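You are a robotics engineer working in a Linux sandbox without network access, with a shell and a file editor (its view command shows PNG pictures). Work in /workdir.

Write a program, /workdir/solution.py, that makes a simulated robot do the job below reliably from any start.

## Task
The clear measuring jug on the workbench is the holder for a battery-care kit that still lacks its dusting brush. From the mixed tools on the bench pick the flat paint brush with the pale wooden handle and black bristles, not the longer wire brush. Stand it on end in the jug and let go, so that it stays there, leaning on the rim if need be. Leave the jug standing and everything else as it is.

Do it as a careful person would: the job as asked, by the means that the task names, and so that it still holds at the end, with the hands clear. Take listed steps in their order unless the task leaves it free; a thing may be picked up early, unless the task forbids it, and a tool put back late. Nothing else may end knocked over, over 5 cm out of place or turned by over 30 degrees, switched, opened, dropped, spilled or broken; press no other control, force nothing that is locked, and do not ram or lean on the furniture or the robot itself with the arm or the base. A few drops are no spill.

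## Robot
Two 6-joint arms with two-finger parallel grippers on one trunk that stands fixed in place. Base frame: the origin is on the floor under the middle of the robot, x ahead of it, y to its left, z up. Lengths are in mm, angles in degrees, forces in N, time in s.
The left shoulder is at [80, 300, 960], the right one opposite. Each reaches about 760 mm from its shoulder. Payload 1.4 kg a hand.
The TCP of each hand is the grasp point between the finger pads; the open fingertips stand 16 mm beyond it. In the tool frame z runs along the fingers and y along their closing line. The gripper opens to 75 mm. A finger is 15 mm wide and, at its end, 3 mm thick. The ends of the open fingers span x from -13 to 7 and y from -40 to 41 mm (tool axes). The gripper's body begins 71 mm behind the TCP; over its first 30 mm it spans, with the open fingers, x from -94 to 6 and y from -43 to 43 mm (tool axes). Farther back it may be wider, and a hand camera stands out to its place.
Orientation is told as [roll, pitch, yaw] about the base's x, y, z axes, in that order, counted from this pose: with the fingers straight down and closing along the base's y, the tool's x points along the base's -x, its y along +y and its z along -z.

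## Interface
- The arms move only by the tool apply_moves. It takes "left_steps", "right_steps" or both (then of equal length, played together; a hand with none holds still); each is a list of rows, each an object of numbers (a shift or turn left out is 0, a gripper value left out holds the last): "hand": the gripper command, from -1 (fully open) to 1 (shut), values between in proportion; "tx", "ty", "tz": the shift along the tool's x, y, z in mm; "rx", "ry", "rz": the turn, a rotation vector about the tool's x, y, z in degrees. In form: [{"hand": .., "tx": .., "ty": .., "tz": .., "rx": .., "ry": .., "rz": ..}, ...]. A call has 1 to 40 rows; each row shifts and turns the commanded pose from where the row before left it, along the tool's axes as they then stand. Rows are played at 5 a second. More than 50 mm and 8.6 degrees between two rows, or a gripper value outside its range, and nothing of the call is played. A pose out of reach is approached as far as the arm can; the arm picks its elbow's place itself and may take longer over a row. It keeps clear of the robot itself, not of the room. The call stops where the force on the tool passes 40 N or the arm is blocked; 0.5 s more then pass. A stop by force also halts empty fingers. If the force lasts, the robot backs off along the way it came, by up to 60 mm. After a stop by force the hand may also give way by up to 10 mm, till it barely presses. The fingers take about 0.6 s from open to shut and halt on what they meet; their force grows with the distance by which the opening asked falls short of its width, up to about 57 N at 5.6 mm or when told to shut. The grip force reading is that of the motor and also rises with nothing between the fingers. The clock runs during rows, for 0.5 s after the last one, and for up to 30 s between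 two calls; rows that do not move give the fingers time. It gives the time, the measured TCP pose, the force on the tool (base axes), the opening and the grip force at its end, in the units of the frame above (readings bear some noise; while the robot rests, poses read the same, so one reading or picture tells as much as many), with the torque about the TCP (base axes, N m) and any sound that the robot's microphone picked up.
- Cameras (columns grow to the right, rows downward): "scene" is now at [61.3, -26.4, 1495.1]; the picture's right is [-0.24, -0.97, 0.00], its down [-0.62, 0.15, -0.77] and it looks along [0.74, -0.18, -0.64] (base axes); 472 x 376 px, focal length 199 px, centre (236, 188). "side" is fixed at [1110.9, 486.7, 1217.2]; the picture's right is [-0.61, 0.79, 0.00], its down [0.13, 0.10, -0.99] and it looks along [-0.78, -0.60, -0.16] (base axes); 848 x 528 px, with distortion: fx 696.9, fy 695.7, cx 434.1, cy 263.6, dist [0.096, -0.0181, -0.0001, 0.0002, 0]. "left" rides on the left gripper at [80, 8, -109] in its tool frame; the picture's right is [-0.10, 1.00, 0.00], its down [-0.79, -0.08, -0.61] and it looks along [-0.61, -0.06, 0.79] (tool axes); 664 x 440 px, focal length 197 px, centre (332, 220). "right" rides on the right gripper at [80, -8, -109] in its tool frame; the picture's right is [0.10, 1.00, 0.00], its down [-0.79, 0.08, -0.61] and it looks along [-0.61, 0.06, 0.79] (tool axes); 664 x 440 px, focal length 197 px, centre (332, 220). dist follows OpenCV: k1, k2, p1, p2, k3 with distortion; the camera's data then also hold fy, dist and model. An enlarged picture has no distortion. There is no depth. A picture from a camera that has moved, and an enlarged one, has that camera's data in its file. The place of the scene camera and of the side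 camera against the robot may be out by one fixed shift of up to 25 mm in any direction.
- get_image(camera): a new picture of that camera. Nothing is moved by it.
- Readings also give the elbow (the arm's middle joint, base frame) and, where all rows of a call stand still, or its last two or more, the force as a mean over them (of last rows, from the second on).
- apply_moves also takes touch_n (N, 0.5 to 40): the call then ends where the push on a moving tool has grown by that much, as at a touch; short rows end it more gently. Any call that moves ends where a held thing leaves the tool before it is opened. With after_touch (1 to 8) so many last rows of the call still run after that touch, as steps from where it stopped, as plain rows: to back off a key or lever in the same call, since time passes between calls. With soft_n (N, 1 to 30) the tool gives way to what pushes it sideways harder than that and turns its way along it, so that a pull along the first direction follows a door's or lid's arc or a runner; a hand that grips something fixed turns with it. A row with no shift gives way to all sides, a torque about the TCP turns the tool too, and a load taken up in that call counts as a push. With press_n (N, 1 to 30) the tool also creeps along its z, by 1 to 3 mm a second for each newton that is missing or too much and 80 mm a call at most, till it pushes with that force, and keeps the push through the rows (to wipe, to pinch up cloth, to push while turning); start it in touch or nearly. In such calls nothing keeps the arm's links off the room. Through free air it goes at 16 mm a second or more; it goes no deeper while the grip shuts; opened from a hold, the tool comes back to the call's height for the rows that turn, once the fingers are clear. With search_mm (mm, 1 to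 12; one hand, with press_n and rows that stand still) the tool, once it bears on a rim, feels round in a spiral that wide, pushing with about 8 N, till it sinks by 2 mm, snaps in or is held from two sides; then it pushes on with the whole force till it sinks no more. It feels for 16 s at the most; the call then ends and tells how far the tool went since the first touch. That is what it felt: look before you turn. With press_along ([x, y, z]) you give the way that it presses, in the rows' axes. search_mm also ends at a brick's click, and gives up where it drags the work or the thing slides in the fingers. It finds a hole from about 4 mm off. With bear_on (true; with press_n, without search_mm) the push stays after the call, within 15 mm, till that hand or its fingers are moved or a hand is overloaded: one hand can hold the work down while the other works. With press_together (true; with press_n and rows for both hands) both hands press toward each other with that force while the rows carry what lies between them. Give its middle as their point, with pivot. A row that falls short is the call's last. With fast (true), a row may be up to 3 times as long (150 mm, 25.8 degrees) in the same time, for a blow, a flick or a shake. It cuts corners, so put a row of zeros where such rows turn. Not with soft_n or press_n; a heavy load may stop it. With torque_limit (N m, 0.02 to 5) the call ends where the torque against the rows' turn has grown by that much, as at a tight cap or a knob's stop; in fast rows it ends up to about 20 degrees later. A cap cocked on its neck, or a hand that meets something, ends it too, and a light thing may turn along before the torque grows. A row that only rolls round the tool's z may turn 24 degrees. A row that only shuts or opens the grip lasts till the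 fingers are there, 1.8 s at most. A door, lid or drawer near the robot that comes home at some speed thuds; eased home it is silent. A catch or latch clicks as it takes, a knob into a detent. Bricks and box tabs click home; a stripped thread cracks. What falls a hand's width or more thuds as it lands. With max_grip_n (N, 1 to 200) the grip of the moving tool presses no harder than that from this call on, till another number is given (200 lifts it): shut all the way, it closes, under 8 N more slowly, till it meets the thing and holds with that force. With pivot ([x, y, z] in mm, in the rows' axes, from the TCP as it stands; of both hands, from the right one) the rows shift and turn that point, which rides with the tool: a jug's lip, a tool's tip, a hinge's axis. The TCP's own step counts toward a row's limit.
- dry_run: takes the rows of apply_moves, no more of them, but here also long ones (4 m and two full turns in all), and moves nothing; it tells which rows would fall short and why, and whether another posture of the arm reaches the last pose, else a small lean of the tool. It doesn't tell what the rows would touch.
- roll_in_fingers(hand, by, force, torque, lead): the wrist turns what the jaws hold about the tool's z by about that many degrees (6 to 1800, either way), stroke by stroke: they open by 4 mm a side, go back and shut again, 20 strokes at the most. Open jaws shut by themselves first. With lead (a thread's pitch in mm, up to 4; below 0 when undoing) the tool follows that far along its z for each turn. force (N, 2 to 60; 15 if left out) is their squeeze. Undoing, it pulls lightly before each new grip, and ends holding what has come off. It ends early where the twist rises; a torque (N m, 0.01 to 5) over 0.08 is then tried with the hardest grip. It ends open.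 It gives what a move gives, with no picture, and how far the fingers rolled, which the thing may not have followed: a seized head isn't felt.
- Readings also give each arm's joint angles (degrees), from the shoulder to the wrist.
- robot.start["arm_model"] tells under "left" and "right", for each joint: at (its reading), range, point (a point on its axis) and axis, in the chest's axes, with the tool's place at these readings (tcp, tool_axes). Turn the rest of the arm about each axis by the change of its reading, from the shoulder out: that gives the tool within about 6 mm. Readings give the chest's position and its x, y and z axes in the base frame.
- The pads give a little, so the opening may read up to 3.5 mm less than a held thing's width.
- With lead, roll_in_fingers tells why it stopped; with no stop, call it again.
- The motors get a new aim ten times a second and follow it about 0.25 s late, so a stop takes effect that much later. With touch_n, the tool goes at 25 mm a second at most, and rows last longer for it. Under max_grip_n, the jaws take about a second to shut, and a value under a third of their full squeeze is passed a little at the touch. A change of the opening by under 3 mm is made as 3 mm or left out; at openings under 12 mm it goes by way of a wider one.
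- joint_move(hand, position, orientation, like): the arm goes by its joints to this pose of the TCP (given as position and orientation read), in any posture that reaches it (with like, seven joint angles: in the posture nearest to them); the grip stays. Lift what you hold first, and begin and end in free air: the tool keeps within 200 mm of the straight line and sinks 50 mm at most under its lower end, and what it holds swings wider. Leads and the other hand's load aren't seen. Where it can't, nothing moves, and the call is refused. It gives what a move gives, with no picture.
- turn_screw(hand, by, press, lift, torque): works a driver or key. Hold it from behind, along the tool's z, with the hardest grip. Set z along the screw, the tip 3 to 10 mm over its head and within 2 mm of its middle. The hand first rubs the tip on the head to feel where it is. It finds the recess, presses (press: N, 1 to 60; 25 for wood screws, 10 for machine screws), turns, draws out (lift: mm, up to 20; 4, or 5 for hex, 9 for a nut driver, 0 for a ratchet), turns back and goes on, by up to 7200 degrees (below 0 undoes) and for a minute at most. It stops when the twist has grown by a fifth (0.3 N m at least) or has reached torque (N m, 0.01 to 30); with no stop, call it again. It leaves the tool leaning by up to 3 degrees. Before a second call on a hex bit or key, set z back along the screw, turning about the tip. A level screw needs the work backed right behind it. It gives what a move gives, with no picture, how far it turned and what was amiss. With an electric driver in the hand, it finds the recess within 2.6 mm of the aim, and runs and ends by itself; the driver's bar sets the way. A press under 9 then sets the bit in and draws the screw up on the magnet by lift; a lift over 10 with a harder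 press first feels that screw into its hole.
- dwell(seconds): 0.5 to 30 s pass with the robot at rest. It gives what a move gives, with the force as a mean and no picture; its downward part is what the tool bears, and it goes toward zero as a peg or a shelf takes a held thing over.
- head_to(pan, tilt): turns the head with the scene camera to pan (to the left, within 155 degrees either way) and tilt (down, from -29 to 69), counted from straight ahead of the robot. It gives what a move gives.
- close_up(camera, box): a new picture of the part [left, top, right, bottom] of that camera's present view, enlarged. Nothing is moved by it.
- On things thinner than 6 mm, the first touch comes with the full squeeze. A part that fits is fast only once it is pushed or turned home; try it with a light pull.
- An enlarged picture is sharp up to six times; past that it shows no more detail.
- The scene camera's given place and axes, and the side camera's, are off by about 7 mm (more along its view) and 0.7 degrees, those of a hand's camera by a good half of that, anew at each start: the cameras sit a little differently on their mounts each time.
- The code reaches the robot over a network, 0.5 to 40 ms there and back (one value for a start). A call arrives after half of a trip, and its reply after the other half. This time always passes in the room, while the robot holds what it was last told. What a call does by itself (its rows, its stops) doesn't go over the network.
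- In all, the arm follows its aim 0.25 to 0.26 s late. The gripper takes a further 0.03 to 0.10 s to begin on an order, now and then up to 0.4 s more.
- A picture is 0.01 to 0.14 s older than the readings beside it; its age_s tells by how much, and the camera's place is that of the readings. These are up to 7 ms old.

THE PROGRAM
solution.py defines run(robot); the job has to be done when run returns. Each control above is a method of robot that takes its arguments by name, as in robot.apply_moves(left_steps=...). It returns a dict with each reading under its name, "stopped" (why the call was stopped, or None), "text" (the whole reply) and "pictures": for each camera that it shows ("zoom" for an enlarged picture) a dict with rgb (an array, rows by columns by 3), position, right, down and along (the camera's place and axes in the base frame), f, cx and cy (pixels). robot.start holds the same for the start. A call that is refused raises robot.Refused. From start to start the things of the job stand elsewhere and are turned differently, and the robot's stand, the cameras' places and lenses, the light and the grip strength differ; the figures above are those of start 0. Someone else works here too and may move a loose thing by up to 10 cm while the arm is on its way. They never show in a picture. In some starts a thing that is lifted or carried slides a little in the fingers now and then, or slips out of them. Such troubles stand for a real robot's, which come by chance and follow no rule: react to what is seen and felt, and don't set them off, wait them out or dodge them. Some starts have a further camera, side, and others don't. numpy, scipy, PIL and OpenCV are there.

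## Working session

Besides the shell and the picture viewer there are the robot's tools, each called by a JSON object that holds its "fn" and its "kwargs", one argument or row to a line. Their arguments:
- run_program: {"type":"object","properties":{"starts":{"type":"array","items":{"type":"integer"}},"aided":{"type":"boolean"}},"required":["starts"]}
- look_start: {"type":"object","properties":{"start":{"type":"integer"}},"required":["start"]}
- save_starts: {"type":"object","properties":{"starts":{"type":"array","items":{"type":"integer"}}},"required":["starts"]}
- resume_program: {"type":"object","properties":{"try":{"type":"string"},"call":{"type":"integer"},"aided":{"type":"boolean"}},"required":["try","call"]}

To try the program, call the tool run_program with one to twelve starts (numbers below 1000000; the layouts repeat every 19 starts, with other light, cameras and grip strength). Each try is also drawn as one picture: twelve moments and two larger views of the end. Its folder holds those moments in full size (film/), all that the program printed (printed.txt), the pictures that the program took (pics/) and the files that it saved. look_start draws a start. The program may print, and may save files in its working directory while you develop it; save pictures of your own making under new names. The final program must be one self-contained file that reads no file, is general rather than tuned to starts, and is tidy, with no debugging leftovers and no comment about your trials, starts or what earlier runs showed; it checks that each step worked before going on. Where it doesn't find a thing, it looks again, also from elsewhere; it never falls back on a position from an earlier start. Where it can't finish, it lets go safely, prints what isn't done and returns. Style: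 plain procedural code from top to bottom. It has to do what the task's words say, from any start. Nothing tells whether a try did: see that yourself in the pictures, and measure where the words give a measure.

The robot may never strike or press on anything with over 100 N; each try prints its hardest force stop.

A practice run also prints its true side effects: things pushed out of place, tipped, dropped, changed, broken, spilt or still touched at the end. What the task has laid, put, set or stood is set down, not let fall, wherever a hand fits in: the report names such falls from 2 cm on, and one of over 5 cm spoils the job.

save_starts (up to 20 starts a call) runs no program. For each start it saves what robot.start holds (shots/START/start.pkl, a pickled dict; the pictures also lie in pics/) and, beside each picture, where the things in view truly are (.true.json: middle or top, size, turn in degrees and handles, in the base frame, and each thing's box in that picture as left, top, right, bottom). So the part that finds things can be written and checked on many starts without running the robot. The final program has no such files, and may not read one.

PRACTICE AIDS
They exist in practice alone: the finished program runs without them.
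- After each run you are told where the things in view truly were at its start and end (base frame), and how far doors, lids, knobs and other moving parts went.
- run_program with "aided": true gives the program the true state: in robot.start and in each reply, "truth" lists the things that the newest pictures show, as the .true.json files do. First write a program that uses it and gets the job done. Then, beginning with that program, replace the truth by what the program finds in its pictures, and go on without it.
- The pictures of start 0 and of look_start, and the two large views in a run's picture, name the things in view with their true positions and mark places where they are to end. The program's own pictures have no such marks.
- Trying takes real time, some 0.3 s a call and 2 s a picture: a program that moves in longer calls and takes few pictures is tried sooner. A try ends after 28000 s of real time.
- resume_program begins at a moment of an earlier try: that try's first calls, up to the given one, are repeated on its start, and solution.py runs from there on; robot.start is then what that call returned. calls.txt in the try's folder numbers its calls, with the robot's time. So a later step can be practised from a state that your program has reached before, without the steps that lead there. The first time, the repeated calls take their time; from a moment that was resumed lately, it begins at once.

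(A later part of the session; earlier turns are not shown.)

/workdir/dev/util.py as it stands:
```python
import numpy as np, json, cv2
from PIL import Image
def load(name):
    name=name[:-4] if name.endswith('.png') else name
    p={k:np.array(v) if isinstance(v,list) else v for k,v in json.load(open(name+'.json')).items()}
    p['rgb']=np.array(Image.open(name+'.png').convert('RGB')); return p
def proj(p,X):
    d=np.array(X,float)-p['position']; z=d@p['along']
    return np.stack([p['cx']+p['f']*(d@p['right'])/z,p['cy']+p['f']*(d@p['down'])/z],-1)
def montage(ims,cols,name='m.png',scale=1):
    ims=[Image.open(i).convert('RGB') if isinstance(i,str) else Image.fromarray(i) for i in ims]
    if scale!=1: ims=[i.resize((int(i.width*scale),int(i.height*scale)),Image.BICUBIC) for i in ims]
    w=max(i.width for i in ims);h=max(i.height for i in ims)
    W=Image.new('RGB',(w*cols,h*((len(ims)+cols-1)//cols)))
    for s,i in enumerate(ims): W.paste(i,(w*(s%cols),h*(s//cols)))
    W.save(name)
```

```bash
cd /workdir; cat > dev/base.py <<'E'
import numpy as np, cv2, pickle
from scipy.spatial.transform import Rotation as Rot
np.set_printoptions(precision=1,suppress=True,linewidth=200)
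HOME=np.diag([-1.0,1.0,-1.0])
UP=np.array([0,0,1.0]); EX=np.array([1.0,0,0]); EY=np.array([0,1.0,0])
def unit(v):
    v=np.asarray(v,float); return v/np.linalg.norm(v)
def rot(axis,deg):
    return Rot.from_rotvec(unit(axis)*np.radians(deg)).as_matrix()
def pose(R,p):
    T=np.eye(4);T[:3,:3]=R;T[:3,3]=p;return T
def tool_pose(r,hand='right'):
    return pose(Rot.from_euler('xyz',r[hand+'_orientation'],degrees=True).as_matrix()@HOME,r[hand+'_position'])
def shifted(T,d):
    T=T.copy();T[:3,3]+=d;return T
def ik(T,side=-1):
    R=T[:3,:3];W=T[:3,3]-167.1*R[:,2]-42.3*R[:,0]-np.array([60,300*side,960])
    az=np.arctan2(W[1],W[0]); Rl=rot(UP,-np.degrees(az))@R
    z=Rl[:,2]; q5=np.degrees(np.arcsin(z[1]))
    el=np.arctan2(z[2],z[0])
    a=np.hypot(W[0],W[1])-20-73.6*np.cos(el); b=W[2]-73.6*np.sin(el)
    d=np.hypot(a,b); L1,L2=264,252.2
    if d>=L1+L2: return None
    bend=np.arccos((d*d-L1*L1-L2*L2)/(2*L1*L2))
    up=np.arctan2(b,a)+np.arctan2(L2*np.sin(bend),L1+L2*np.cos(bend))
    fore=up-bend
    xr=np.array([np.sin(el),0,-np.cos(el)]); yr=np.cross(z,xr)
    q6=np.degrees(np.arctan2(Rl[:,0]@yr,Rl[:,0]@xr))
    return np.array([np.degrees(az),np.degrees(up),np.degrees(bend),np.degrees(fore-el),q5,q6])
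def fk(q,side=-1):
    az,up,bend,q4,q5,q6=np.radians(q); fore=up-bend; el=fore-q4
    W=np.array([20+264*np.cos(up)+252.2*np.cos(fore)+73.6*np.cos(el),0,264*np.sin(up)+252.2*np.sin(fore)+73.6*np.sin(el)])
    z=np.array([np.cos(el)*np.cos(q5),np.sin(q5),np.sin(el)*np.cos(q5)])
    xr=np.array([np.sin(el),0,-np.cos(el)]); x=xr*np.cos(q6)+np.cross(z,xr)*np.sin(q6)
    A=rot(UP,q[0]); R=A@np.c_[x,np.cross(z,x),z]
    return pose(R,A@W+np.array([60,300*side,960])+167.1*R[:,2]+42.3*R[:,0])
def margin(T,side=-1):
    q=ik(T,side)
    if q is None: return -99
    return min(q[2]-15,q[3]+74,101.8-q[3],88-abs(q[4]),118-abs(q[5]))
def rows_of(path):
    out=[]
    for A,B in zip(path,path[1:]):
        D=np.linalg.inv(A)@B; v=Rot.from_matrix(D[:3,:3]).as_rotvec(degrees=True)
        out.append(dict(zip(('tx','ty','tz','rx','ry','rz'),map(float,[*D[:3,3],*v]))))
    return out
S={}
def play(robot,rows,hand='right',**kw):
    for i in range(0,len(rows),40):
        r=robot.apply_moves(**{hand+'_steps':rows[i:i+40]},**kw); S['r']=r
        if r['stopped']: print('STOP',r['stopped']); break
    return r
def line(robot,T,hand='right',step=25,**kw):
    A=tool_pose(S['r'],hand); v=Rot.from_matrix(A[:3,:3].T@T[:3,:3]).as_rotvec(); d=T[:3,3]-A[:3,3]
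    n=int(max(np.linalg.norm(d)/step,np.degrees(np.linalg.norm(v))/step*5))+1
    return play(robot,rows_of([pose(A[:3,:3]@Rot.from_rotvec(v*t).as_matrix(),A[:3,3]+d*t) for t in np.linspace(0,1,n+1)]),hand,**kw)
def sweep(robot,T,hand='right'):
    side=-1 if hand=='right' else 1
    a=ik(tool_pose(S['r'],hand),side);b=ik(T,side)
    n=int(np.abs(a-b).max()/3)+2
    while True:
        path=[fk(a+(b-a)*t,side) for t in (1-np.cos(np.linspace(0,np.pi,n+1)))/2]
        rows=rows_of(path)
        if all(np.linalg.norm([r['tx'],r['ty'],r['tz']])<40 and np.linalg.norm([r['rx'],r['ry'],r['rz']])<8 for r in rows): break
        n+=2
    return play(robot,rows,hand)
def err(T,hand='right',tag=''):
    A=tool_pose(S['r'],hand)
    print(tag,'t',S['r']['time'],'err',A[:3,3]-T[:3,3],Rot.from_matrix(A[:3,:3]@T[:3,:3].T).as_rotvec(degrees=True),'F',S['r'][hand+'_force'],'open',S['r'][hand+'_opening'],S['r'][hand+'_gripper_force'],'q',S['r'][hand+'_joint angles'])
def grasp(c,yaw,s,sgn,alpha,beta,h=0):
    e=np.array([np.cos(np.radians(yaw)),np.sin(np.radians(yaw)),0])
    x=e*sgn; z=-UP; R=np.c_[x,np.cross(z,x),z]
    R=rot(x,beta)@R@rot([0,1,0],alpha)
    low=max((R@np.array([xx,0,16]))@-UP for xx in (-7,7))
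    p=np.array([c[0],c[1],828.5])+e*s
    p=p-R[:,2]*((h+low-8.5+0)*0+ (820+h+low-828.5)/-R[2,2])
    return pose(R,p)
def proj(p,X):
    d=np.array(X,float)-p['position']; z=d@p['along']
    return np.stack([p['cx']+p['f']*(d@p['right'])/z,p['cy']+p['f']*(d@p['down'])/z],-1)
def truth(r,n): 
    return next((t for t in r['truth'] if t['name']==n),None)
def zoom(robot,cam,p,X,half):
    u,v=proj(p,X); H,W=p['rgb'].shape[:2]; hv=half*H/W
    u=np.clip(u,half,W-half);v=np.clip(v,hv,H-hv)
    return robot.close_up(camera=cam,box=[int(u-half),int(v-hv),int(u+half),int(v+hv)])
E
cat > dev/exp1.py <<'E'
def inhand(robot,p,tag):
    T=tool_pose(S['r'])
    z=zoom(robot,'scene',p,T[:3,3],60); b=truth(z,'paint brush')
    if b is None: print('no brush'); return
    c=np.array(b['centre']);e=unit(c-np.array(b['handles'][0]))
    print(tag,'brush',c,b['yaw'],b['tilt'],b['foot_top_z'],'in tool',T[:3,:3].T@(c-T[:3,3]),(T[:3,:3].T@e*57.3), 'tape',[(t['centre'],t['yaw'],t['tilt']) for t in z['truth'] if 'tape' in t['name'] or 'jug' in t['name']])
    return c,e
def run(robot):
    S['r']=robot.start
    jug=np.array(truth(robot.start,'measuring jug')['centre'])+[0,15,0]
    T=shifted(tool_pose(S['r']),[0,0,80]); line(robot,T); err(T)
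    line(robot,T); err(T)
    park=pose(rot(UP,-25)@HOME@rot(EY,-20),[380,-450,1000]); sweep(robot,park); err(park)
    robot.head_to(pan=-8,tilt=50)
    r=robot.get_image(camera='scene'); p=r['pictures']['scene']
    b=truth(r,'paint brush')
    m,G=max(((margin(G)-abs(be)*2-abs(a+15)*.5,G) for G,a,be in [(grasp(b['centre'],b['yaw'],32,g,a,be),a,be) for g in(1,-1) for a in range(-35,21,5) for be in(-10,-5,0,5,10)]),key=lambda x:x[0])
    print(m,G,ik(G))
    H=shifted(G,-G[:3,2]*90); sweep(robot,H); err(H,tag='hover')
    robot.get_image(camera='right')
    H=shifted(G,[0,0,25]); line(robot,H); err(H); line(robot,H); err(H,tag='low')
    robot.get_image(camera='right')
    r=line(robot,shifted(G,[0,0,-15]),step=4,touch_n=6); err(G,tag='touch'); print(r['text'])
    inhand(robot,p,'touch')
    line(robot,shifted(tool_pose(r),[0,0,2])); err(G,tag='back')
    r=play(robot,[{'hand':1}]); err(G,tag='shut')
    robot.get_image(camera='right')
    inhand(robot,p,'shut')
    G=tool_pose(S['r'])
    H=shifted(G,[0,0,30]);line(robot,H,step=10); err(H,tag='lift'); inhand(robot,p,'lift')
    robot.get_image(camera='right')
    B0=pose(rot(UP,b['yaw']),b['centre'])
    opts=[pose(rot(UP,y),[jug[0]-110,-250,b['centre'][2]]) for y in (90,-90)]
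    B1=max(opts,key=lambda B:margin(B@np.linalg.inv(B0)@G))
    P=B1@np.linalg.inv(B0)@G
    H=shifted(P,[0,0,30]); line(robot,H); err(H,tag='over'); inhand(robot,p,'over')
    r=line(robot,shifted(P,[0,0,-15]),step=4,touch_n=6); err(P,tag='touch'); inhand(robot,p,'down')
    r=play(robot,[{'hand':-1}]); err(P,tag='open')
    H=shifted(tool_pose(r),[0,0,80]); line(robot,H); inhand(robot,p,'left')
    b=truth(robot.get_image(camera='scene'),'paint brush')
    s,sg=(36,-1) if MODE=='handle' else (-70,1)
    G=grasp(b['centre'],b['yaw'],s,sg,20,0); print(margin(G),ik(G))
    H=shifted(G,[0,0,90]); sweep(robot,H); err(H,tag='hover')
    robot.get_image(camera='right')
    H=shifted(G,[0,0,25]); line(robot,H); err(H); line(robot,H); err(H,tag='low')
    robot.get_image(camera='right')
    r=line(robot,shifted(G,[0,0,-15]),step=4,touch_n=6); err(G,tag='touch')
    line(robot,shifted(tool_pose(r),[0,0,2])); err(G,tag='back')
    r=play(robot,[{'hand':1}]); err(G,tag='shut')
    robot.get_image(camera='right')
    inhand(robot,p,'shut')
    H=shifted(tool_pose(r),[0,0,60]);line(robot,H,step=10); err(H,tag='lift'); inhand(robot,p,'lift')
    robot.get_image(camera='right')
    L=pose(rot(UP,-60)@HOME@rot(EY,-10),[jug[0]-90,jug[1]+170,1020]); print('left',margin(L,1))
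    line(robot,shifted(tool_pose(S['r'],'left'),[0,0,100]),'left'); sweep(robot,L,'left'); err(L,'left')
    az=np.degrees(np.arctan2(jug[1]+300,jug[0]-60))
    def stand(lean,foot):
        R=rot(UP,az)@rot(EY,-90+20-lean)@HOME
        d=R@np.array([np.cos(np.radians(20)),0,np.sin(np.radians(20))])
        return pose(R,np.array(foot)-d*(110+abs(s))-R[:,2]*7)
    H=stand(25,[jug[0]-150*np.cos(np.radians(az)),jug[1]-150*np.sin(np.radians(az)),1000]); print(margin(H))
    line(robot,shifted(tool_pose(S['r']),[0,0,60]))
    sweep(robot,H); err(H,tag='pre'); inhand(robot,p,'pre')
    robot.get_image(camera='right')
    for lean,z in ((25,990),(15,930),(10,880),(8,855)):
        H=stand(lean,[jug[0],jug[1],z]); print('margin',margin(H))
        H=shifted(H,S.get('off',0)); line(robot,H,step=12); err(H,tag='over')
        c,e=inhand(robot,p,'over'); foot=c-sg*-110*e; d=np.array([jug[0],jug[1],z])-foot; print('foot off',-d)
        H=shifted(tool_pose(S['r']),d); line(robot,H); err(H); S['off']=H[:3,3]-stand(lean,[jug[0],jug[1],z])[:3,3]
        c,e=inhand(robot,p,'over'); print('foot',c+sg*110*e)
        zoom(robot,'scene',p,[jug[0],jug[1],z+10],45); robot.get_image(camera='left')
    r=line(robot,shifted(tool_pose(S['r']),[0,0,-36]),step=3,touch_n=5); err(H,tag='touch'); c,e=inhand(robot,p,'down'); print('foot',c+sg*110*e)
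    zoom(robot,'scene',p,[jug[0],jug[1],900],45); robot.get_image(camera='left');robot.get_image(camera='right')
    r=play(robot,[{'hand':-1},{},{},{}]); inhand(robot,p,'open')
    T=tool_pose(r); line(robot,shifted(T,-T[:3,2]*90+[0,0,20]),step=8)
    c,e=inhand(robot,p,'end'); print('foot',c+sg*110*e,'lean',np.degrees(np.arccos(abs(e[2]))))
    zoom(robot,'scene',p,[jug[0],jug[1],920],45); robot.get_image(camera='left');robot.get_image(camera='right')
E
(cat dev/base.py; echo "MODE='handle'"; cat dev/exp1.py) > solution.py; python3 -c "
import solution as s, numpy as np
q=np.array([10,50,60,40,20,-70.]);print(s.ik(s.fk(q)))"
```

```text
[ 10.  50.  60.  40.  20. -70.]
```

{"fn": "run_program", "kwargs": {
  "starts": [0],
  "aided": true
}}

```text
start 0: the program crashed; ended at 47 s after 42 calls; force stops 0; side effects: none; picture: runs/003_start0/film.png
truly, at the start (base frame, mm): paint brush middle [578.0, -195.0, 828.0], turned 169.0 degrees; measuring jug middle [630.0, 135.0, 892.0], turned -90.0 degrees; cross screwdriver middle [520.0, 220.0, 835.0], turned -90.0 degrees; insulating tape middle [660.0, 300.0, 829.0], turned -90.0 degrees; insulating tape middle [630.0, 150.0, 833.0], turned -90.0 degrees; right bench drawer middle [691.0, -337.0, 701.0], slid to 0.0 (shut 0.0, open 360.0); middle bench drawer middle [691.0, 230.0, 701.0], slid to 0.0 (shut 0.0, open 360.0); left red link clamp middle [765.0, 291.0, 827.0], turned -90.0 degrees; wing nut of the black inverter clamp middle [773.0, -299.0, 827.0], turned to 0.0 degrees (shut 0.0, open 180.0); right red link clamp middle [765.0, -211.0, 827.0], turned 90.0 degrees; wing nut of the right red link clamp middle [782.0, -241.0, 828.0], turned to -0.0 degrees (shut 0.0,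 open 180.0); black inverter clamp middle [790.0, -329.0, 827.0], turned -90.0 degrees; left black link clamp middle [835.0, 291.0, 827.0], turned -90.0 degrees
truly, at the end (base frame, mm): paint brush middle [520.0, -243.0, 828.0], turned -89.0 degrees; measuring jug middle [630.0, 135.0, 892.0], turned -90.0 degrees; cross screwdriver middle [520.0, 220.0, 835.0], turned -90.0 degrees; wing nut of the black inverter clamp middle [773.0, -299.0, 827.0], turned to 0.0 degrees (shut 0.0, open 180.0); right red link clamp middle [765.0, -211.0, 827.0], turned 90.0 degrees; right bench drawer middle [691.0, -337.0, 701.0], slid to 0.0 (shut 0.0, open 360.0); wing nut of the right red link clamp middle [782.0, -241.0, 828.0], turned to -0.0 degrees (shut 0.0, open 180.0); black inverter clamp middle [790.0, -329.0, 827.0], turned -90.0 degrees; insulating tape middle [660.0, 300.0, 829.0], turned -90.0 degrees; insulating tape middle [630.0, 150.0, 833.0], turned -90.0 degrees; right black link clamp middle [835.0, -211.0, 827.0], turned 90.0 degrees; wing nut of the right black link clamp middle [852.0, -241.0, 828.0], turned to -0.0 degrees (shut 0.0, open 180.0); left red link clamp middle [765.0, 291.0, 827.0], turned -90.0 degrees; middle bench drawer middle [691.0, 230.0, 701.0], slid to 0.0 (shut 0.0, open 360.0); red link cable middle [773.0, 40.0, 826.0]; red meter probe middle [929.0, -139.0, 828.0], turned -36.0 degrees
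truly, parts that move: right bench drawer slides from 0 (shut) to 360 (open) mm: 0 at the start, 0 to 0 on the way, 0 at the end; middle bench drawer slides from 0 (shut) to 360 (open) mm: 0 at the start, 0 to 0 on the way, 0 at the end; wing nut of the black inverter clamp turns from 0 (shut) to 180 (open) degrees: 0 at the start, 0 to 0 on the way, 0 at the end; wing nut of the right red link clamp turns from 0 (shut) to 180 (open) degrees: -0 at the start, -0 to -0 on the way, -0 at the end; wing nut of the right black link clamp turns from 0 (shut) to 180 (open) degrees: -0 at the start, -0 to -0 on the way, -0 at the end
 43.6] [ 0.1 -1.5  0.2] F [-4.7, 0.0, 0.1] open 74.9 0.1 q [-5.6, 47.2, 0.0, 59.3, 75.8, 55.0, -96.9]
left brush [ 520. -243.  828.] -89.0 0 [820.0, 837.0] in tool [ 28.4  24.2 117.9] [ 47.1  -0.9 -32.7] tape [([630.0, 135.0, 892.0], -90.0, 0), ([660.0, 300.0, 829.0], -90.0, 0), ([630.0, 150.0, 833.0], -90.0, 0)]
23.050040528877204 [-9.7 37.1 52.2 78.7 19.6 78.6]
hover t 38.1 err [-11.4   3.3   1.2] [1.1 2.5 0.1] F [-2.7, 1.0, -1.2] open 74.9 0.2 q [-9.9, 49.5, 0.0, 52.1, 85.1, 69.7, 78.2]
 t 39.3 err [ 1.  -1.3  7.7] [-0.1 -0.6  0.1] F [-1.2, 0.8, 2.2] open 74.9 0.0 q [-10.0, 50.9, 0.0, 62.3, 70.2, 70.4, 78.2]
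low t 40.0 err [-0.8 -0.8 -1.6] [-0.2 -0.1 -0.2] F [0.5, 0.1, 0.5] open 74.9 0.0 q [-9.9, 51.1, 0.0, 64.0, 68.6, 70.5, 78.6]
STOP stopped in row 3 (right hand): the force on the tool changed by as much as was asked; the commanded pose now lies on the row's line, as far along as the tool got
touch t 41.2 err [-2.8 -0.2 15.6] [-0.   0.8 -0.1] F [-2.3, 0.7, -1.0] open 74.9 0.0 q [-9.9, 51.9, 0.0, 64.4, 68.3, 70.5, 78.6]
back t 41.9 err [-2.5 -0.8 18.9] [-0.   0.8 -0.2] F [-3.9, 0.8, -0.6] open 74.9 0.1 q [-10.0, 51.9, 0.0, 63.7, 69.1, 70.5, 78.6]
shut t 43.0 err [-1.3 -0.9 20.2] [-0.   0.6 -0.2] F [0.1, -0.2, 1.2] open 0.0 42.7 q [-10.0, 51.9, 0.0, 63.4, 69.2, 70.5, 78.5]
shut brush [ 520. -243.  828.] -89.0 0 [820.0, 837.0] in tool [27.5  1.5 41.5] [-53.8   0.1 -19.6] tape [([630.0, 135.0, 892.0], -90.0, 0), ([660.0, 300.0, 829.0], -90.0, 0), ([630.0, 150.0, 833.0], -90.0, 0)]
lift t 45.0 err [ 0.1  0.8 -5.4] [0.1 0.7 0.1] F [3.2, -1.9, -1.8] open 0.0 43.0 q [-9.9, 51.1, 0.0, 52.5, 81.6, 70.5, 78.5]
lift brush [ 520. -243.  828.] -89.0 0 [820.0, 837.0] in tool [ 8.   2.9 92.5] [-53.8  -0.1 -19.7] tape [([630.0, 135.0, 892.0], -90.0, 0), ([660.0, 300.0, 829.0], -90.0, 0), ([630.0, 150.0, 833.0], -90.0, 0)]
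left -99
Traceback (most recent call last):
  File "solution.py", line 142, in run
    line(robot,shifted(tool_pose(S['r'],'left'),[0,0,100]),'left'); sweep(robot,L,'left'); err(L,'left')
                                                                    ~~~~~^^^^^^^^^^^^^^^^
  File "solution.py", line 60, in sweep
    n=int(np.abs(a-b).max()/3)+2
                 ~^~
TypeError: unsupported operand type(s) for -: 'float' and 'NoneType'
```

```bash
cd /workdir; cut -c1-190 runs/003_start0/printed.txt | grep -v '^left_\|^chest'; cat > dev/mt.py <<'E'
import sys,glob; sys.path.insert(0,'dev')
from util import *
fs=[f for pat in sys.argv[3:] for f in sorted(glob.glob(pat)) if '/000_' not in f]
print([f.split('/')[-1] for f in fs]); montage(fs,int(sys.argv[1]),scale=float(sys.argv[2]))
E
python3 dev/mt.py 3 1 'runs/003_start0/pics/*right.png'
```

```text
 t 1.4 err [ 0.2  0.  -5.3] [0.  0.8 0. ] F [3.9, 0.0, -0.8] open 74.9 0.1 q [-0.3, 25.1, 0.0, 78.5, 76.7, 90.4, -0.2]
 t 2.1 err [0.3 0.2 0.6] [ 0.   0.1 -0. ] F [0.1, -0.3, -0.8] open 74.9 0.2 q [-0.3, 24.4, 0.0, 78.2, 77.1, 90.4, -0.3]
 t 4.6 err [0.  0.3 3.2] [-0.1 -0.2  0.4] F [4.7, -0.8, 2.4] open 74.9 0.0 q [-25.1, 8.9, 0.0, 89.7, 61.3, 89.8, -0.4]
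55.94174737510885 [[  -0.8    0.2    0.6  540.7]
 [   0.2    1.    -0.1 -187.7]
 [  -0.6    0.    -0.8  837.1]
 [   0.     0.     0.     1. ]] [ 16.4  54.2  80.9  31.4 -15.3  23. ]
hover t 9.5 err [ 1.8 -1.9  9.2] [ 0.1 -0.9 -0.4] F [0.1, -0.2, 1.7] open 74.9 0.1 q [19.5, 20.0, 0.0, 98.7, 29.3, 107.2, 26.0]
 t 10.8 err [-4.4  0.6 -4.7] [-0.3  0.4 -0. ] F [-7.0, -1.3, 1.0] open 74.9 0.0 q [16.6, 33.6, 0.0, 92.9, 22.1, 105.6, 23.1]
low t 11.5 err [ 1.6  1.2 -0.3] [ 0.1 -0.4 -0.1] F [-5.8, -2.2, 0.2] open 74.9 0.1 q [16.4, 33.9, 0.0, 91.7, 22.1, 105.4, 23.1]
STOP stopped in row 8 (right hand): the force on the tool changed by as much as was asked; the commanded pose now lies on the row's line, as far along as the tool got
touch t 13.6 err [2.7 0.4 8.7] [-0.  -0.2 -0.2] F [-2.5, 0.2, 0.2] open 74.9 0.1 q [16.3, 35.6, 0.0, 92.7, 19.6, 105.4, 23.0]
time: 13.6
right_position: [543.4, -187.3, 845.8]
right_orientation: [0.0, -35.2, -11.2]
right_force: [-2.5, 0.2, 0.2]
right_torque: [0.04, -0.06, -0.02]
right_opening: 74.9
right_gripper_force: 0.1
right_joint angles: [16.3, 35.6, 0.0, 92.7, 19.6, 105.4, 23.0]
right_elbow: [227.0, -251.2, 1175.3]
right joints allow a turn about the tool's z of: [90.0, -140.0]
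head pan, tilt: [-8.1, 50.0]
stopped in row 8 (right hand): the force on the tool changed by as much as was asked; the commanded pose now lies on the row's line, as far along as the tool got
touch brush [ 578. -195.  828.] 169.0 0 [820.0, 837.0] in tool [-18.7  -0.8  35. ] [ 46.8  -0.4 -33. ] tape [([630.0, 135.0, 892.0], -90.0, 0), ([660.0, 300.0, 829.0], -90.0, 0), ([630.0, 15
back t 14.3 err [ 2.9  0.4 11.1] [-0.1  0.  -0.2] F [-3.1, -1.0, -0.5] open 74.9 0.1 q [16.3, 35.6, 0.0, 92.1, 20.5, 105.4, 23.0]
shut t 15.8 err [ 2.7  0.5 11.3] [-0.1  0.1 -0.1] F [-1.2, 0.4, -1.0] open 50.2 56.6 q [16.3, 35.6, 0.0, 92.0, 20.7, 105.4, 23.0]
shut brush [ 578. -197.  829.] 170.0 2 [819.0, 838.0] in tool [-18.3  -2.9  36.4] [ 46.5  -1.2 -33.5] tape [([630.0, 135.0, 892.0], -90.0, 0), ([660.0, 300.0, 829.0], -90.0, 0), ([630.0, 150
lift t 17.1 err [ -5.7  -1.  -15.8] [-0.4  1.7  0.1] F [-4.5, -1.7, -3.6] open 50.2 57.3 q [16.4, 34.5, 0.0, 89.7, 25.9, 105.4, 23.0]
lift brush [ 572. -199.  841.] 170.0 3 [828.0, 855.0] in tool [-18.   -3.7  37.7] [ 46.4  -1.1 -33.7] tape [([630.0, 135.0, 892.0], -90.0, 0), ([660.0, 300.0, 829.0], -90.0, 0), ([630.0, 150
over t 21.8 err [ 4.6  0.7 13.9] [ 0.1 -1.6  0.2] F [-8.0, 2.4, -2.2] open 50.2 56.4 q [-5.5, 46.5, 0.0, 60.5, 75.1, 55.0, -96.8]
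over brush [ 524. -244.  880.] -89.0 3 [866.0, 893.0] in tool [-26.3  -0.1  33.5] [ 47.9  -1.7 -31.4] tape [([630.0, 135.0, 892.0], -90.0, 0), ([660.0, 300.0, 829.0], -90.0, 0), ([630.0, 150
STOP stopped in row 3 (right hand): the force on the tool changed by as much as was asked; the commanded pose now lies on the row's line, as far along as the tool got
touch t 23.0 err [ 3.8 -0.  38.1] [ 0.1 -1.1  0.3] F [-5.3, 1.6, -2.1] open 50.2 57.0 q [-5.6, 47.1, 0.0, 60.7, 74.9, 55.0, -96.9]
down brush [ 523. -244.  874.] -89.0 3 [860.0, 888.0] in tool [-26.8  -0.1  34.1] [ 47.9  -0.7 -31.4] tape [([630.0, 135.0, 892.0], -90.0, 0), ([660.0, 300.0, 829.0], -90.0, 0), ([630.0, 150
open t 24.0 err [ 6.2 -0.3 43.6] [ 0.1 -1.5  0.2] F [-4.7, 0.0, 0.1] open 74.9 0.1 q [-5.6, 47.2, 0.0, 59.3, 75.8, 55.0, -96.9]
left brush [ 520. -243.  828.] -89.0 0 [820.0, 837.0] in tool [ 28.4  24.2 117.9] [ 47.1  -0.9 -32.7] tape [([630.0, 135.0, 892.0], -90.0, 0), ([660.0, 300.0, 829.0], -90.0, 0), ([630.0, 150
23.050040528877204 [-9.7 37.1 52.2 78.7 19.6 78.6]
hover t 38.1 err [-11.4   3.3   1.2] [1.1 2.5 0.1] F [-2.7, 1.0, -1.2] open 74.9 0.2 q [-9.9, 49.5, 0.0, 52.1, 85.1, 69.7, 78.2]
 t 39.3 err [ 1.  -1.3  7.7] [-0.1 -0.6  0.1] F [-1.2, 0.8, 2.2] open 74.9 0.0 q [-10.0, 50.9, 0.0, 62.3, 70.2, 70.4, 78.2]
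low t 40.0 err [-0.8 -0.8 -1.6] [-0.2 -0.1 -0.2] F [0.5, 0.1, 0.5] open 74.9 0.0 q [-9.9, 51.1, 0.0, 64.0, 68.6, 70.5, 78.6]
STOP stopped in row 3 (right hand): the force on the tool changed by as much as was asked; the commanded pose now lies on the row's line, as far along as the tool got
touch t 41.2 err [-2.8 -0.2 15.6] [-0.   0.8 -0.1] F [-2.3, 0.7, -1.0] open 74.9 0.0 q [-9.9, 51.9, 0.0, 64.4, 68.3, 70.5, 78.6]
back t 41.9 err [-2.5 -0.8 18.9] [-0.   0.8 -0.2] F [-3.9, 0.8, -0.6] open 74.9 0.1 q [-10.0, 51.9, 0.0, 63.7, 69.1, 70.5, 78.6]
shut t 43.0 err [-1.3 -0.9 20.2] [-0.   0.6 -0.2] F [0.1, -0.2, 1.2] open 0.0 42.7 q [-10.0, 51.9, 0.0, 63.4, 69.2, 70.5, 78.5]
shut brush [ 520. -243.  828.] -89.0 0 [820.0, 837.0] in tool [27.5  1.5 41.5] [-53.8   0.1 -19.6] tape [([630.0, 135.0, 892.0], -90.0, 0), ([660.0, 300.0, 829.0], -90.0, 0), ([630.0, 150.0,
lift t 45.0 err [ 0.1  0.8 -5.4] [0.1 0.7 0.1] F [3.2, -1.9, -1.8] open 0.0 43.0 q [-9.9, 51.1, 0.0, 52.5, 81.6, 70.5, 78.5]
lift brush [ 520. -243.  828.] -89.0 0 [820.0, 837.0] in tool [ 8.   2.9 92.5] [-53.8  -0.1 -19.7] tape [([630.0, 135.0, 892.0], -90.0, 0), ([660.0, 300.0, 829.0], -90.0, 0), ([630.0, 150.0,
left -99
Traceback (most recent call last):
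  File "solution.py", line 142, in run
    line(robot,shifted(tool_pose(S['r'],'left'),[0,0,100]),'left'); sweep(robot,L,'left'); err(L,'left')
                                                                    ~~~~~^^^^^^^^^^^^^^^^
  File "solution.py", line 60, in sweep
    n=int(np.abs(a-b).max()/3)+2
                 ~^~
TypeError: unsupported operand type(s) for -: 'float' and 'NoneType'
['008_right.png', '012_right.png', '017_right.png', '022_right.png', '035_right.png', '039_right.png', '043_right.png', '048_right.png']
```

View /workdir/m.png

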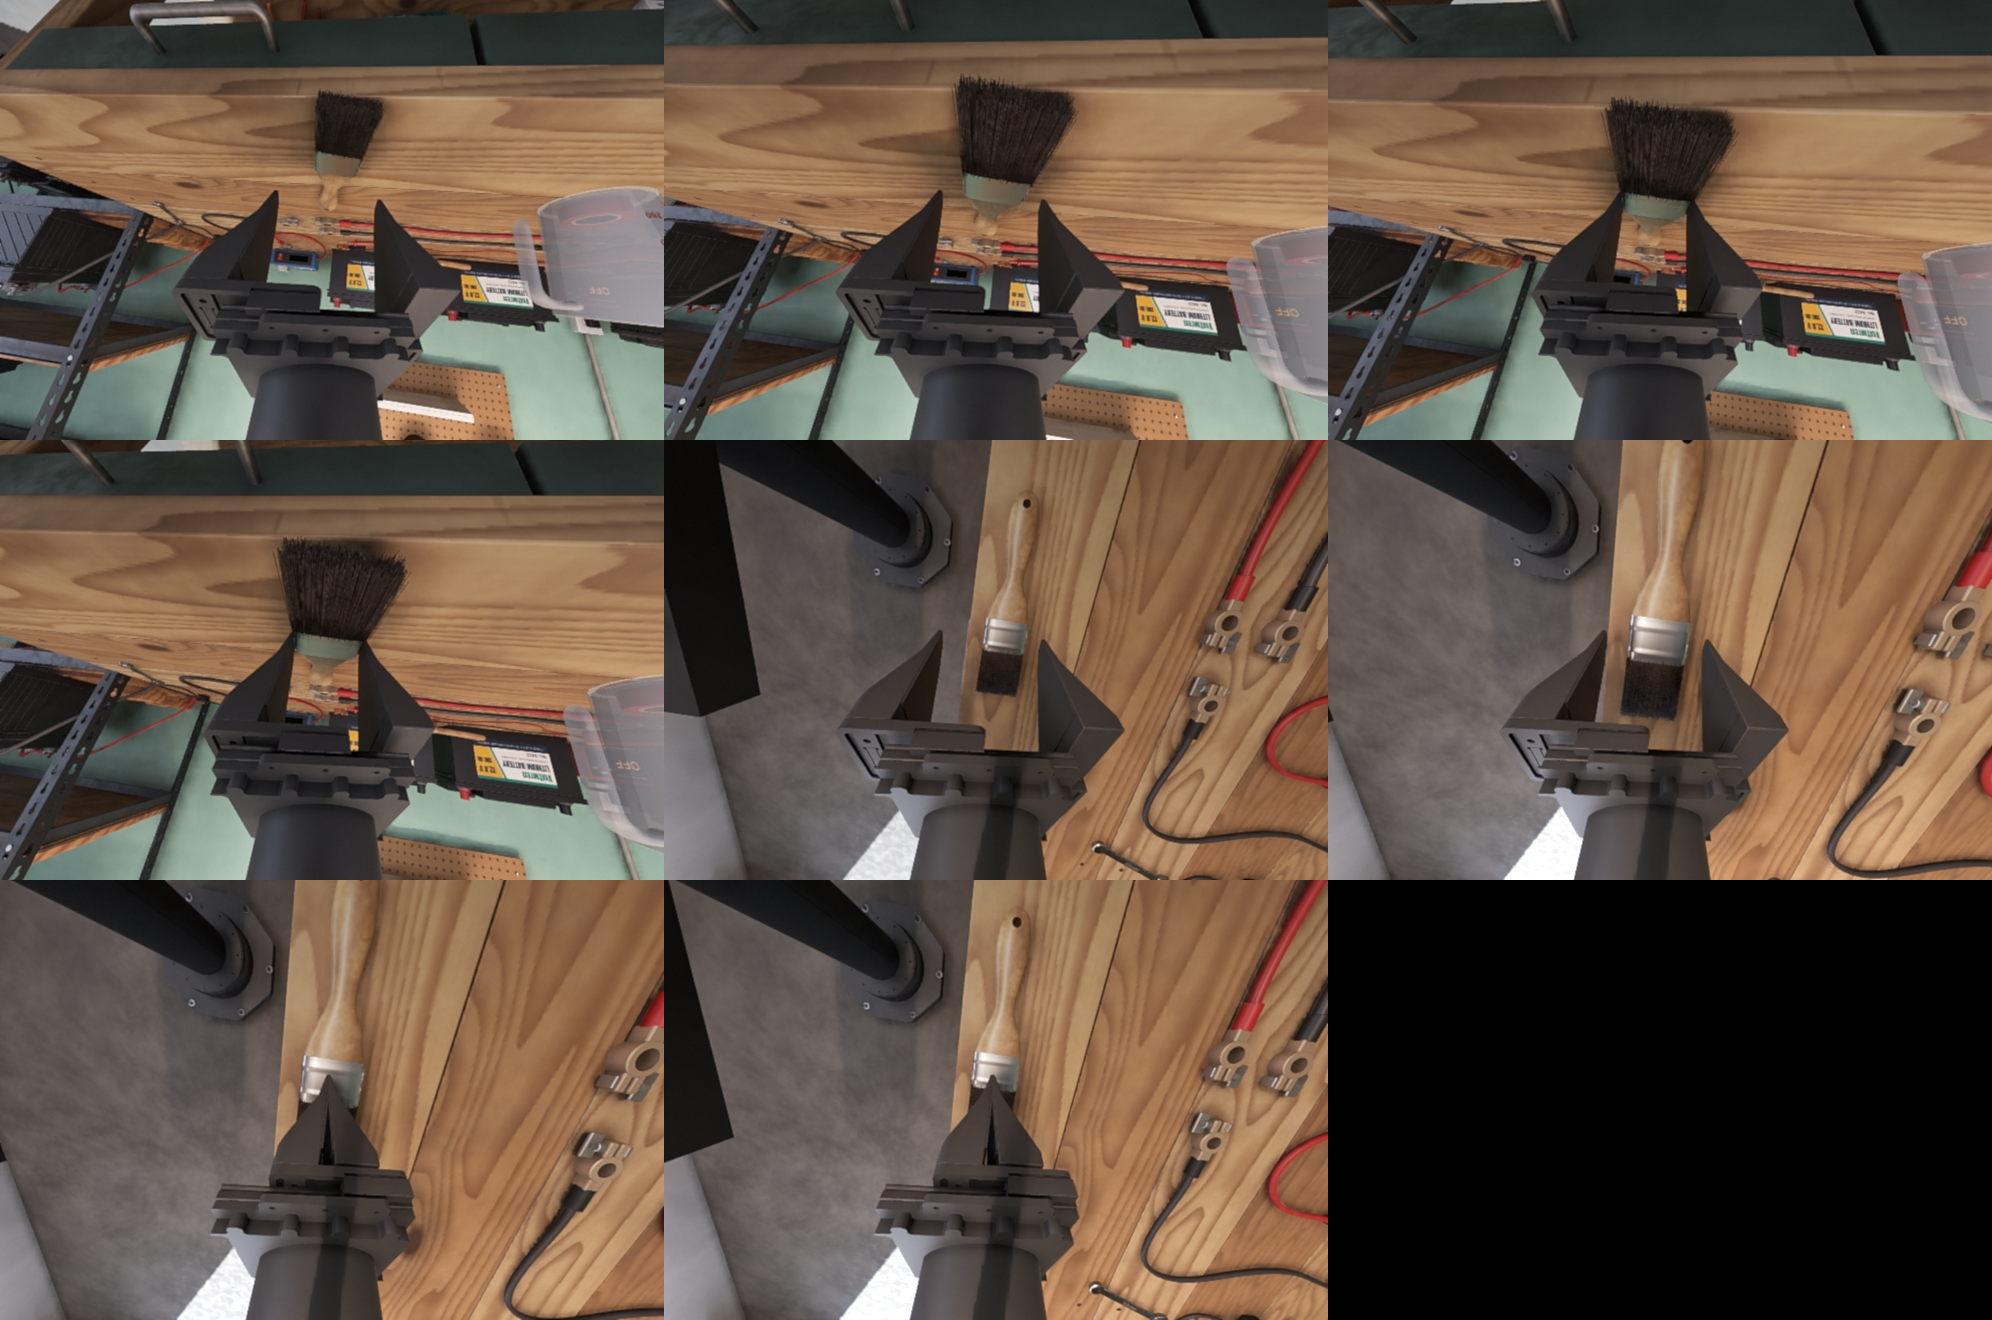

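```bash
cd /workdir; cat > dev/exp2.py <<'E'
def show(tag):
    r=S['r']; print(tag,r['time'],r['right_position'],r['right_orientation'],r['right_force'],(r['stopped'] or '')[:60])
def run(robot):
    S['r']=robot.start
    jug=np.array(truth(robot.start,'measuring jug')['centre'])+[0,15,0]
    T=shifted(tool_pose(S['r']),[0,0,80]); line(robot,T)
    for G in (grasp([jug[0]-100,-400],90,0,1,20,0),grasp([jug[0]-60,-400],0,0,-1,-30,0)):
        print('G',G[:3,3],ik(G))
        sweep(robot,shifted(G,[0,0,90])); line(robot,shifted(G,[0,0,30])); show('hover')
        for i in range(22):
            r=line(robot,shifted(tool_pose(S['r']),[0,0,-3])); show('step')
            if r['right_force'][2]>22: break
        for i in range(12):
            line(robot,shifted(tool_pose(S['r']),[0,0,3])); show('up')
        for pn in (1,3):
            line(robot,shifted(G,[0,0,50]));line(robot,shifted(G,[0,0,25])); show('hover')
            for i in range(3):
                r=play(robot,[{}]*8,press_n=pn,press_along=list(tool_pose(S['r'])[:3,:3].T@-UP)); show('press%d'%pn)
            print(r['text'].split('\n')[-1])
        line(robot,shifted(G,[0,0,50]));line(robot,shifted(G,[0,0,25])); show('hover')
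        line(robot,shifted(G,[0,0,-25]),step=4,touch_n=14); show('touch14')
        line(robot,shifted(G,[0,0,90]))
E
(cat dev/base.py; cat dev/exp2.py) > solution.py
```

```text
(no output)
```

{"fn": "run_program", "kwargs": {
  "starts": [0],
  "aided": true
}}

```text
start 0: the program crashed; ended at 1 s after 1 calls; force stops 0; side effects: none; picture: runs/004_start0/film.png
truly, at the start (base frame, mm): paint brush middle [578.0, -195.0, 828.0], turned 169.0 degrees; measuring jug middle [630.0, 135.0, 892.0], turned -90.0 degrees; cross screwdriver middle [520.0, 220.0, 835.0], turned -90.0 degrees; insulating tape middle [660.0, 300.0, 829.0], turned -90.0 degrees; insulating tape middle [630.0, 150.0, 833.0], turned -90.0 degrees; right bench drawer middle [691.0, -337.0, 701.0], slid to 0.0 (shut 0.0, open 360.0); middle bench drawer middle [691.0, 230.0, 701.0], slid to 0.0 (shut 0.0, open 360.0); left red link clamp middle [765.0, 291.0, 827.0], turned -90.0 degrees; wing nut of the black inverter clamp middle [773.0, -299.0, 827.0], turned to 0.0 degrees (shut 0.0, open 180.0); right red link clamp middle [765.0, -211.0, 827.0], turned 90.0 degrees; wing nut of the right red link clamp middle [782.0, -241.0, 828.0], turned to -0.0 degrees (shut 0.0, open 180.0); black inverter clamp middle [790.0, -329.0, 827.0], turned -90.0 degrees; left black link clamp middle [835.0, 291.0, 827.0], turned -90.0 degrees
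truly, at the end (base frame, mm): paint brush middle [578.0, -195.0, 828.0], turned 169.0 degrees; measuring jug middle [630.0, 135.0, 892.0], turned -90.0 degrees; cross screwdriver middle [520.0, 220.0, 835.0], turned -90.0 degrees; insulating tape middle [660.0, 300.0, 829.0], turned -90.0 degrees; insulating tape middle [630.0, 150.0, 833.0], turned -90.0 degrees; middle bench drawer middle [691.0, 230.0, 701.0], slid to 0.0 (shut 0.0, open 360.0); left red link clamp middle [765.0, 291.0, 827.0], turned -90.0 degrees; right bench drawer middle [691.0, -337.0, 701.0], slid to 0.0 (shut 0.0, open 360.0); wing nut of the black inverter clamp middle [773.0, -299.0, 827.0], turned to 0.0 degrees (shut 0.0, open 180.0); right red link clamp middle [765.0, -211.0, 827.0], turned 90.0 degrees; wing nut of the right red link clamp middle [782.0, -241.0, 828.0], turned to -0.0 degrees (shut 0.0, open 180.0); black inverter clamp middle [790.0, -329.0, 827.0], turned -90.0 degrees; left black link clamp middle [835.0, 291.0, 827.0], turned -90.0 degrees
truly, parts that move: right bench drawer slides from 0 (shut) to 360 (open) mm: 0 at the start, 0 to 0 on the way, 0 at the end; middle bench drawer slides from 0 (shut) to 360 (open) mm: 0 at the start, 0 to 0 on the way, 0 at the end; wing nut of the black inverter clamp turns from 0 (shut) to 180 (open) degrees: 0 at the start, 0 to 0 on the way, 0 at the end; wing nut of the right red link clamp turns from 0 (shut) to 180 (open) degrees: -0 at the start, -0 to -0 on the way, -0 at the end
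G [ 530.  -403.2  837.4] [-23.1  19.3  18.1  99.3  18.3  65.6]
Traceback (most recent call last):
  File "solution.py", line 95, in run
    sweep(robot,shifted(G,[0,0,90])); line(robot,shifted(G,[0,0,30])); show('hover')
    ~~~~~^^^^^^^^^^^^^^^^^^^^^^^^^^^
  File "solution.py", line 60, in sweep
    n=int(np.abs(a-b).max()/3)+2
                 ~^~
TypeError: unsupported operand type(s) for -: 'float' and 'NoneType'
```

```bash
cd /workdir; cut -c1-150 $(ls -d runs/* | tail -1)/printed.txt
```

```text
G [ 530.  -403.2  837.4] [-23.1  19.3  18.1  99.3  18.3  65.6]
Traceback (most recent call last):
  File "solution.py", line 95, in run
    sweep(robot,shifted(G,[0,0,90])); line(robot,shifted(G,[0,0,30])); show('hover')
    ~~~~~^^^^^^^^^^^^^^^^^^^^^^^^^^^
  File "solution.py", line 60, in sweep
    n=int(np.abs(a-b).max()/3)+2
                 ~^~
TypeError: unsupported operand type(s) for -: 'float' and 'NoneType'
```

```bash
cd /workdir; sed -i 's/grasp(\[jug\[0\]-100,-400\],90,0,1,20,0)/grasp([jug[0]-130,-270],90,0,1,20,0)/' dev/exp2.py; (cat dev/base.py; cat dev/exp2.py) > solution.py; python3 -c "
from solution import *
for G in (grasp([500,-270],90,0,1,20,0),grasp([570,-400],0,0,-1,-30,0)): print(ik(G),ik(shifted(G,[0,0,90])))"
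```

```text
[-9.1 43.  63.2 73.2 19.7 80.4] [-9.1 47.7 50.3 90.6 19.7 80.4]
[-12.3  48.   68.7  39.9   6.1 -10.7] [-12.3  52.5  55.3  57.8   6.1 -10.7]
```

{"fn": "run_program", "kwargs": {
  "starts": [0],
  "aided": true
}}

```text
start 0: the program ran to its end; ended at 110 s after 101 calls; force stops 0; side effects: none; picture: runs/005_start0/film.png
truly, at the start (base frame, mm): paint brush middle [578.0, -195.0, 828.0], turned 169.0 degrees; measuring jug middle [630.0, 135.0, 892.0], turned -90.0 degrees; cross screwdriver middle [520.0, 220.0, 835.0], turned -90.0 degrees; insulating tape middle [660.0, 300.0, 829.0], turned -90.0 degrees; insulating tape middle [630.0, 150.0, 833.0], turned -90.0 degrees; right bench drawer middle [691.0, -337.0, 701.0], slid to 0.0 (shut 0.0, open 360.0); middle bench drawer middle [691.0, 230.0, 701.0], slid to 0.0 (shut 0.0, open 360.0); left red link clamp middle [765.0, 291.0, 827.0], turned -90.0 degrees; wing nut of the black inverter clamp middle [773.0, -299.0, 827.0], turned to 0.0 degrees (shut 0.0, open 180.0); right red link clamp middle [765.0, -211.0, 827.0], turned 90.0 degrees; wing nut of the right red link clamp middle [782.0, -241.0, 828.0], turned to -0.0 degrees (shut 0.0, open 180.0); black inverter clamp middle [790.0, -329.0, 827.0], turned -90.0 degrees; left black link clamp middle [835.0, 291.0, 827.0], turned -90.0 degrees
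truly, at the end (base frame, mm): paint brush middle [578.0, -195.0, 828.0], turned 169.0 degrees; measuring jug middle [630.0, 135.0, 892.0], turned -90.0 degrees; cross screwdriver middle [520.0, 220.0, 835.0], turned -90.0 degrees; right bench drawer middle [691.0, -337.0, 701.0], slid to 0.0 (shut 0.0, open 360.0); wing nut of the black inverter clamp middle [773.0, -299.0, 827.0], turned to 0.0 degrees (shut 0.0, open 180.0); black inverter clamp middle [790.0, -329.0, 827.0], turned -90.0 degrees; insulating tape middle [660.0, 300.0, 829.0], turned -90.0 degrees; wing nut of the right red link clamp middle [782.0, -241.0, 828.0], turned to -0.0 degrees (shut 0.0, open 180.0); insulating tape middle [630.0, 150.0, 833.0], turned -90.0 degrees; right red link clamp middle [765.0, -211.0, 827.0], turned 90.0 degrees; right black link clamp middle [835.0, -211.0, 827.0], turned 90.0 degrees; middle bench drawer middle [691.0, 230.0, 701.0], slid to 0.0 (shut 0.0, open 360.0); spanner middle [806.0, -635.0, 823.0], turned -25.0 degrees; left red link clamp middle [765.0, 291.0, 827.0], turned -90.0 degrees; black inverter lead middle [942.0, -511.0, 826.0]; wing nut of the left black link clamp middle [818.0, 320.0, 827.0], turned to 0.0 degrees (shut 0.0, open 180.0)
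truly, parts that move: right bench drawer slides from 0 (shut) to 360 (open) mm: 0 at the start, 0 to 0 on the way, 0 at the end; middle bench drawer slides from 0 (shut) to 360 (open) mm: 0 at the start, 0 to 0 on the way, 0 at the end; wing nut of the black inverter clamp turns from 0 (shut) to 180 (open) degrees: 0 at the start, 0 to 0 on the way, 0 at the end; wing nut of the right red link clamp turns from 0 (shut) to 180 (open) degrees: -0 at the start, -0 to -0 on the way, -0 at the end; wing nut of the left black link clamp turns from 0 (shut) to 180 (open) degrees: 0 at the start, 0 to 0 on the way, 0 at the end
[568.5, -404.8, 854.1] [-0.9, -31.8, 0.5] [0.7, 0.3, 1.9] 
step 71.4 [568.2, -404.5, 851.2] [-1.0, -31.8, 0.5] [-0.2, -0.5, 1.8] 
step 72.1 [568.4, -404.6, 847.6] [-0.9, -31.7, 0.5] [-0.9, -0.2, 2.4] 
step 72.8 [567.7, -404.5, 844.3] [-0.9, -31.6, 0.5] [-4.3, 2.0, 0.9] 
step 73.5 [568.7, -404.9, 843.7] [-1.0, -31.9, 0.5] [0.2, -0.1, 2.8] 
step 74.2 [568.7, -404.8, 843.6] [-1.0, -31.9, 0.5] [1.3, 0.0, 3.5] 
step 74.9 [568.8, -404.9, 843.2] [-0.9, -31.9, 0.5] [0.9, -0.3, 5.8] 
step 75.7 [568.7, -405.2, 842.5] [-0.5, -32.1, 0.4] [0.9, 0.3, 6.3] 
step 76.4 [569.1, -404.2, 842.2] [-0.2, -32.2, 0.4] [2.1, -0.9, 7.3] 
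step 77.1 [569.2, -403.9, 841.8] [0.0, -32.3, 0.4] [1.6, -0.7, 8.7] 
step 77.8 [569.2, -403.6, 841.5] [0.0, -32.3, 0.4] [0.4, -0.5, 9.6] 
step 78.5 [569.3, -403.7, 841.1] [0.2, -32.4, 0.3] [-0.7, -0.7, 11.8] 
step 79.2 [569.2, -403.8, 841.0] [0.2, -32.5, 0.3] [-0.1, -1.2, 11.7] 
up 79.9 [569.1, -403.7, 841.3] [0.2, -32.5, 0.3] [-0.5, -0.3, 11.1] 
up 80.6 [569.2, -403.4, 841.6] [0.2, -32.5, 0.4] [-0.3, -0.2, 9.7] 
up 81.4 [569.1, -403.6, 841.8] [0.2, -32.5, 0.4] [-0.3, 0.4, 9.0] 
up 82.1 [569.0, -403.7, 841.9] [0.2, -32.5, 0.3] [-3.7, 0.6, 6.8] 
up 82.8 [569.1, -403.2, 842.2] [0.2, -32.5, 0.4] [-2.0, -0.1, 6.0] 
up 83.5 [569.1, -403.3, 842.5] [0.2, -32.5, 0.4] [-1.6, -0.7, 4.8] 
up 84.2 [569.0, -403.3, 842.6] [0.2, -32.5, 0.4] [-4.2, 0.7, 2.5] 
up 84.9 [569.1, -403.5, 843.0] [0.1, -32.5, 0.4] [-5.1, 1.1, 0.9] 
up 85.6 [569.0, -403.8, 843.2] [0.1, -32.4, 0.3] [-5.0, 0.4, 0.3] 
up 86.3 [567.4, -404.2, 843.4] [-0.3, -32.0, 0.3] [-5.5, 0.4, -0.4] 
up 87.2 [566.8, -405.0, 844.9] [-0.2, -31.6, 0.2] [-9.2, 2.0, -0.8] 
up 87.9 [566.1, -404.6, 845.7] [-0.3, -31.4, 0.2] [-3.1, 0.2, -0.3] 
hover 89.5 [569.2, -400.9, 872.5] [-0.5, -30.8, 0.4] [6.7, -2.4, 0.5] 
press1 91.6 [570.1, -401.2, 858.1] [-0.7, -31.6, 0.5] [-0.8, -1.2, 2.2] 
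press1 93.7 [570.4, -401.0, 843.2] [-0.7, -31.6, 0.5] [0.0, -0.3, 4.1] 
press1 95.8 [570.5, -401.0, 843.3] [-0.7, -31.7, 0.5] [1.2, -1.7, 4.3] 
head pan, tilt: [-13.8, 40.0]
hover 97.7 [567.0, -399.9, 866.6] [0.0, -29.9, -0.1] [9.2, -2.6, -0.2] 
press3 99.8 [570.5, -400.7, 857.3] [-0.4, -31.4, 0.1] [0.0, -0.2, 1.3] 
press3 101.9 [570.6, -401.0, 843.1] [-0.5, -31.6, 0.1] [0.6, -1.5, 4.9] 
press3 104.0 [570.7, -401.1, 842.8] [-0.4, -31.6, 0.1] [1.9, -0.5, 5.2] 
head pan, tilt: [-13.8, 40.0]
hover 105.6 [565.8, -400.1, 867.2] [-0.1, -29.8, 0.1] [-0.4, -0.3, -1.3] 
touch14 109.0 [571.9, -401.2, 842.0] [-0.4, -32.0, 0.2] [0.1, -1.6, 8.7]
```

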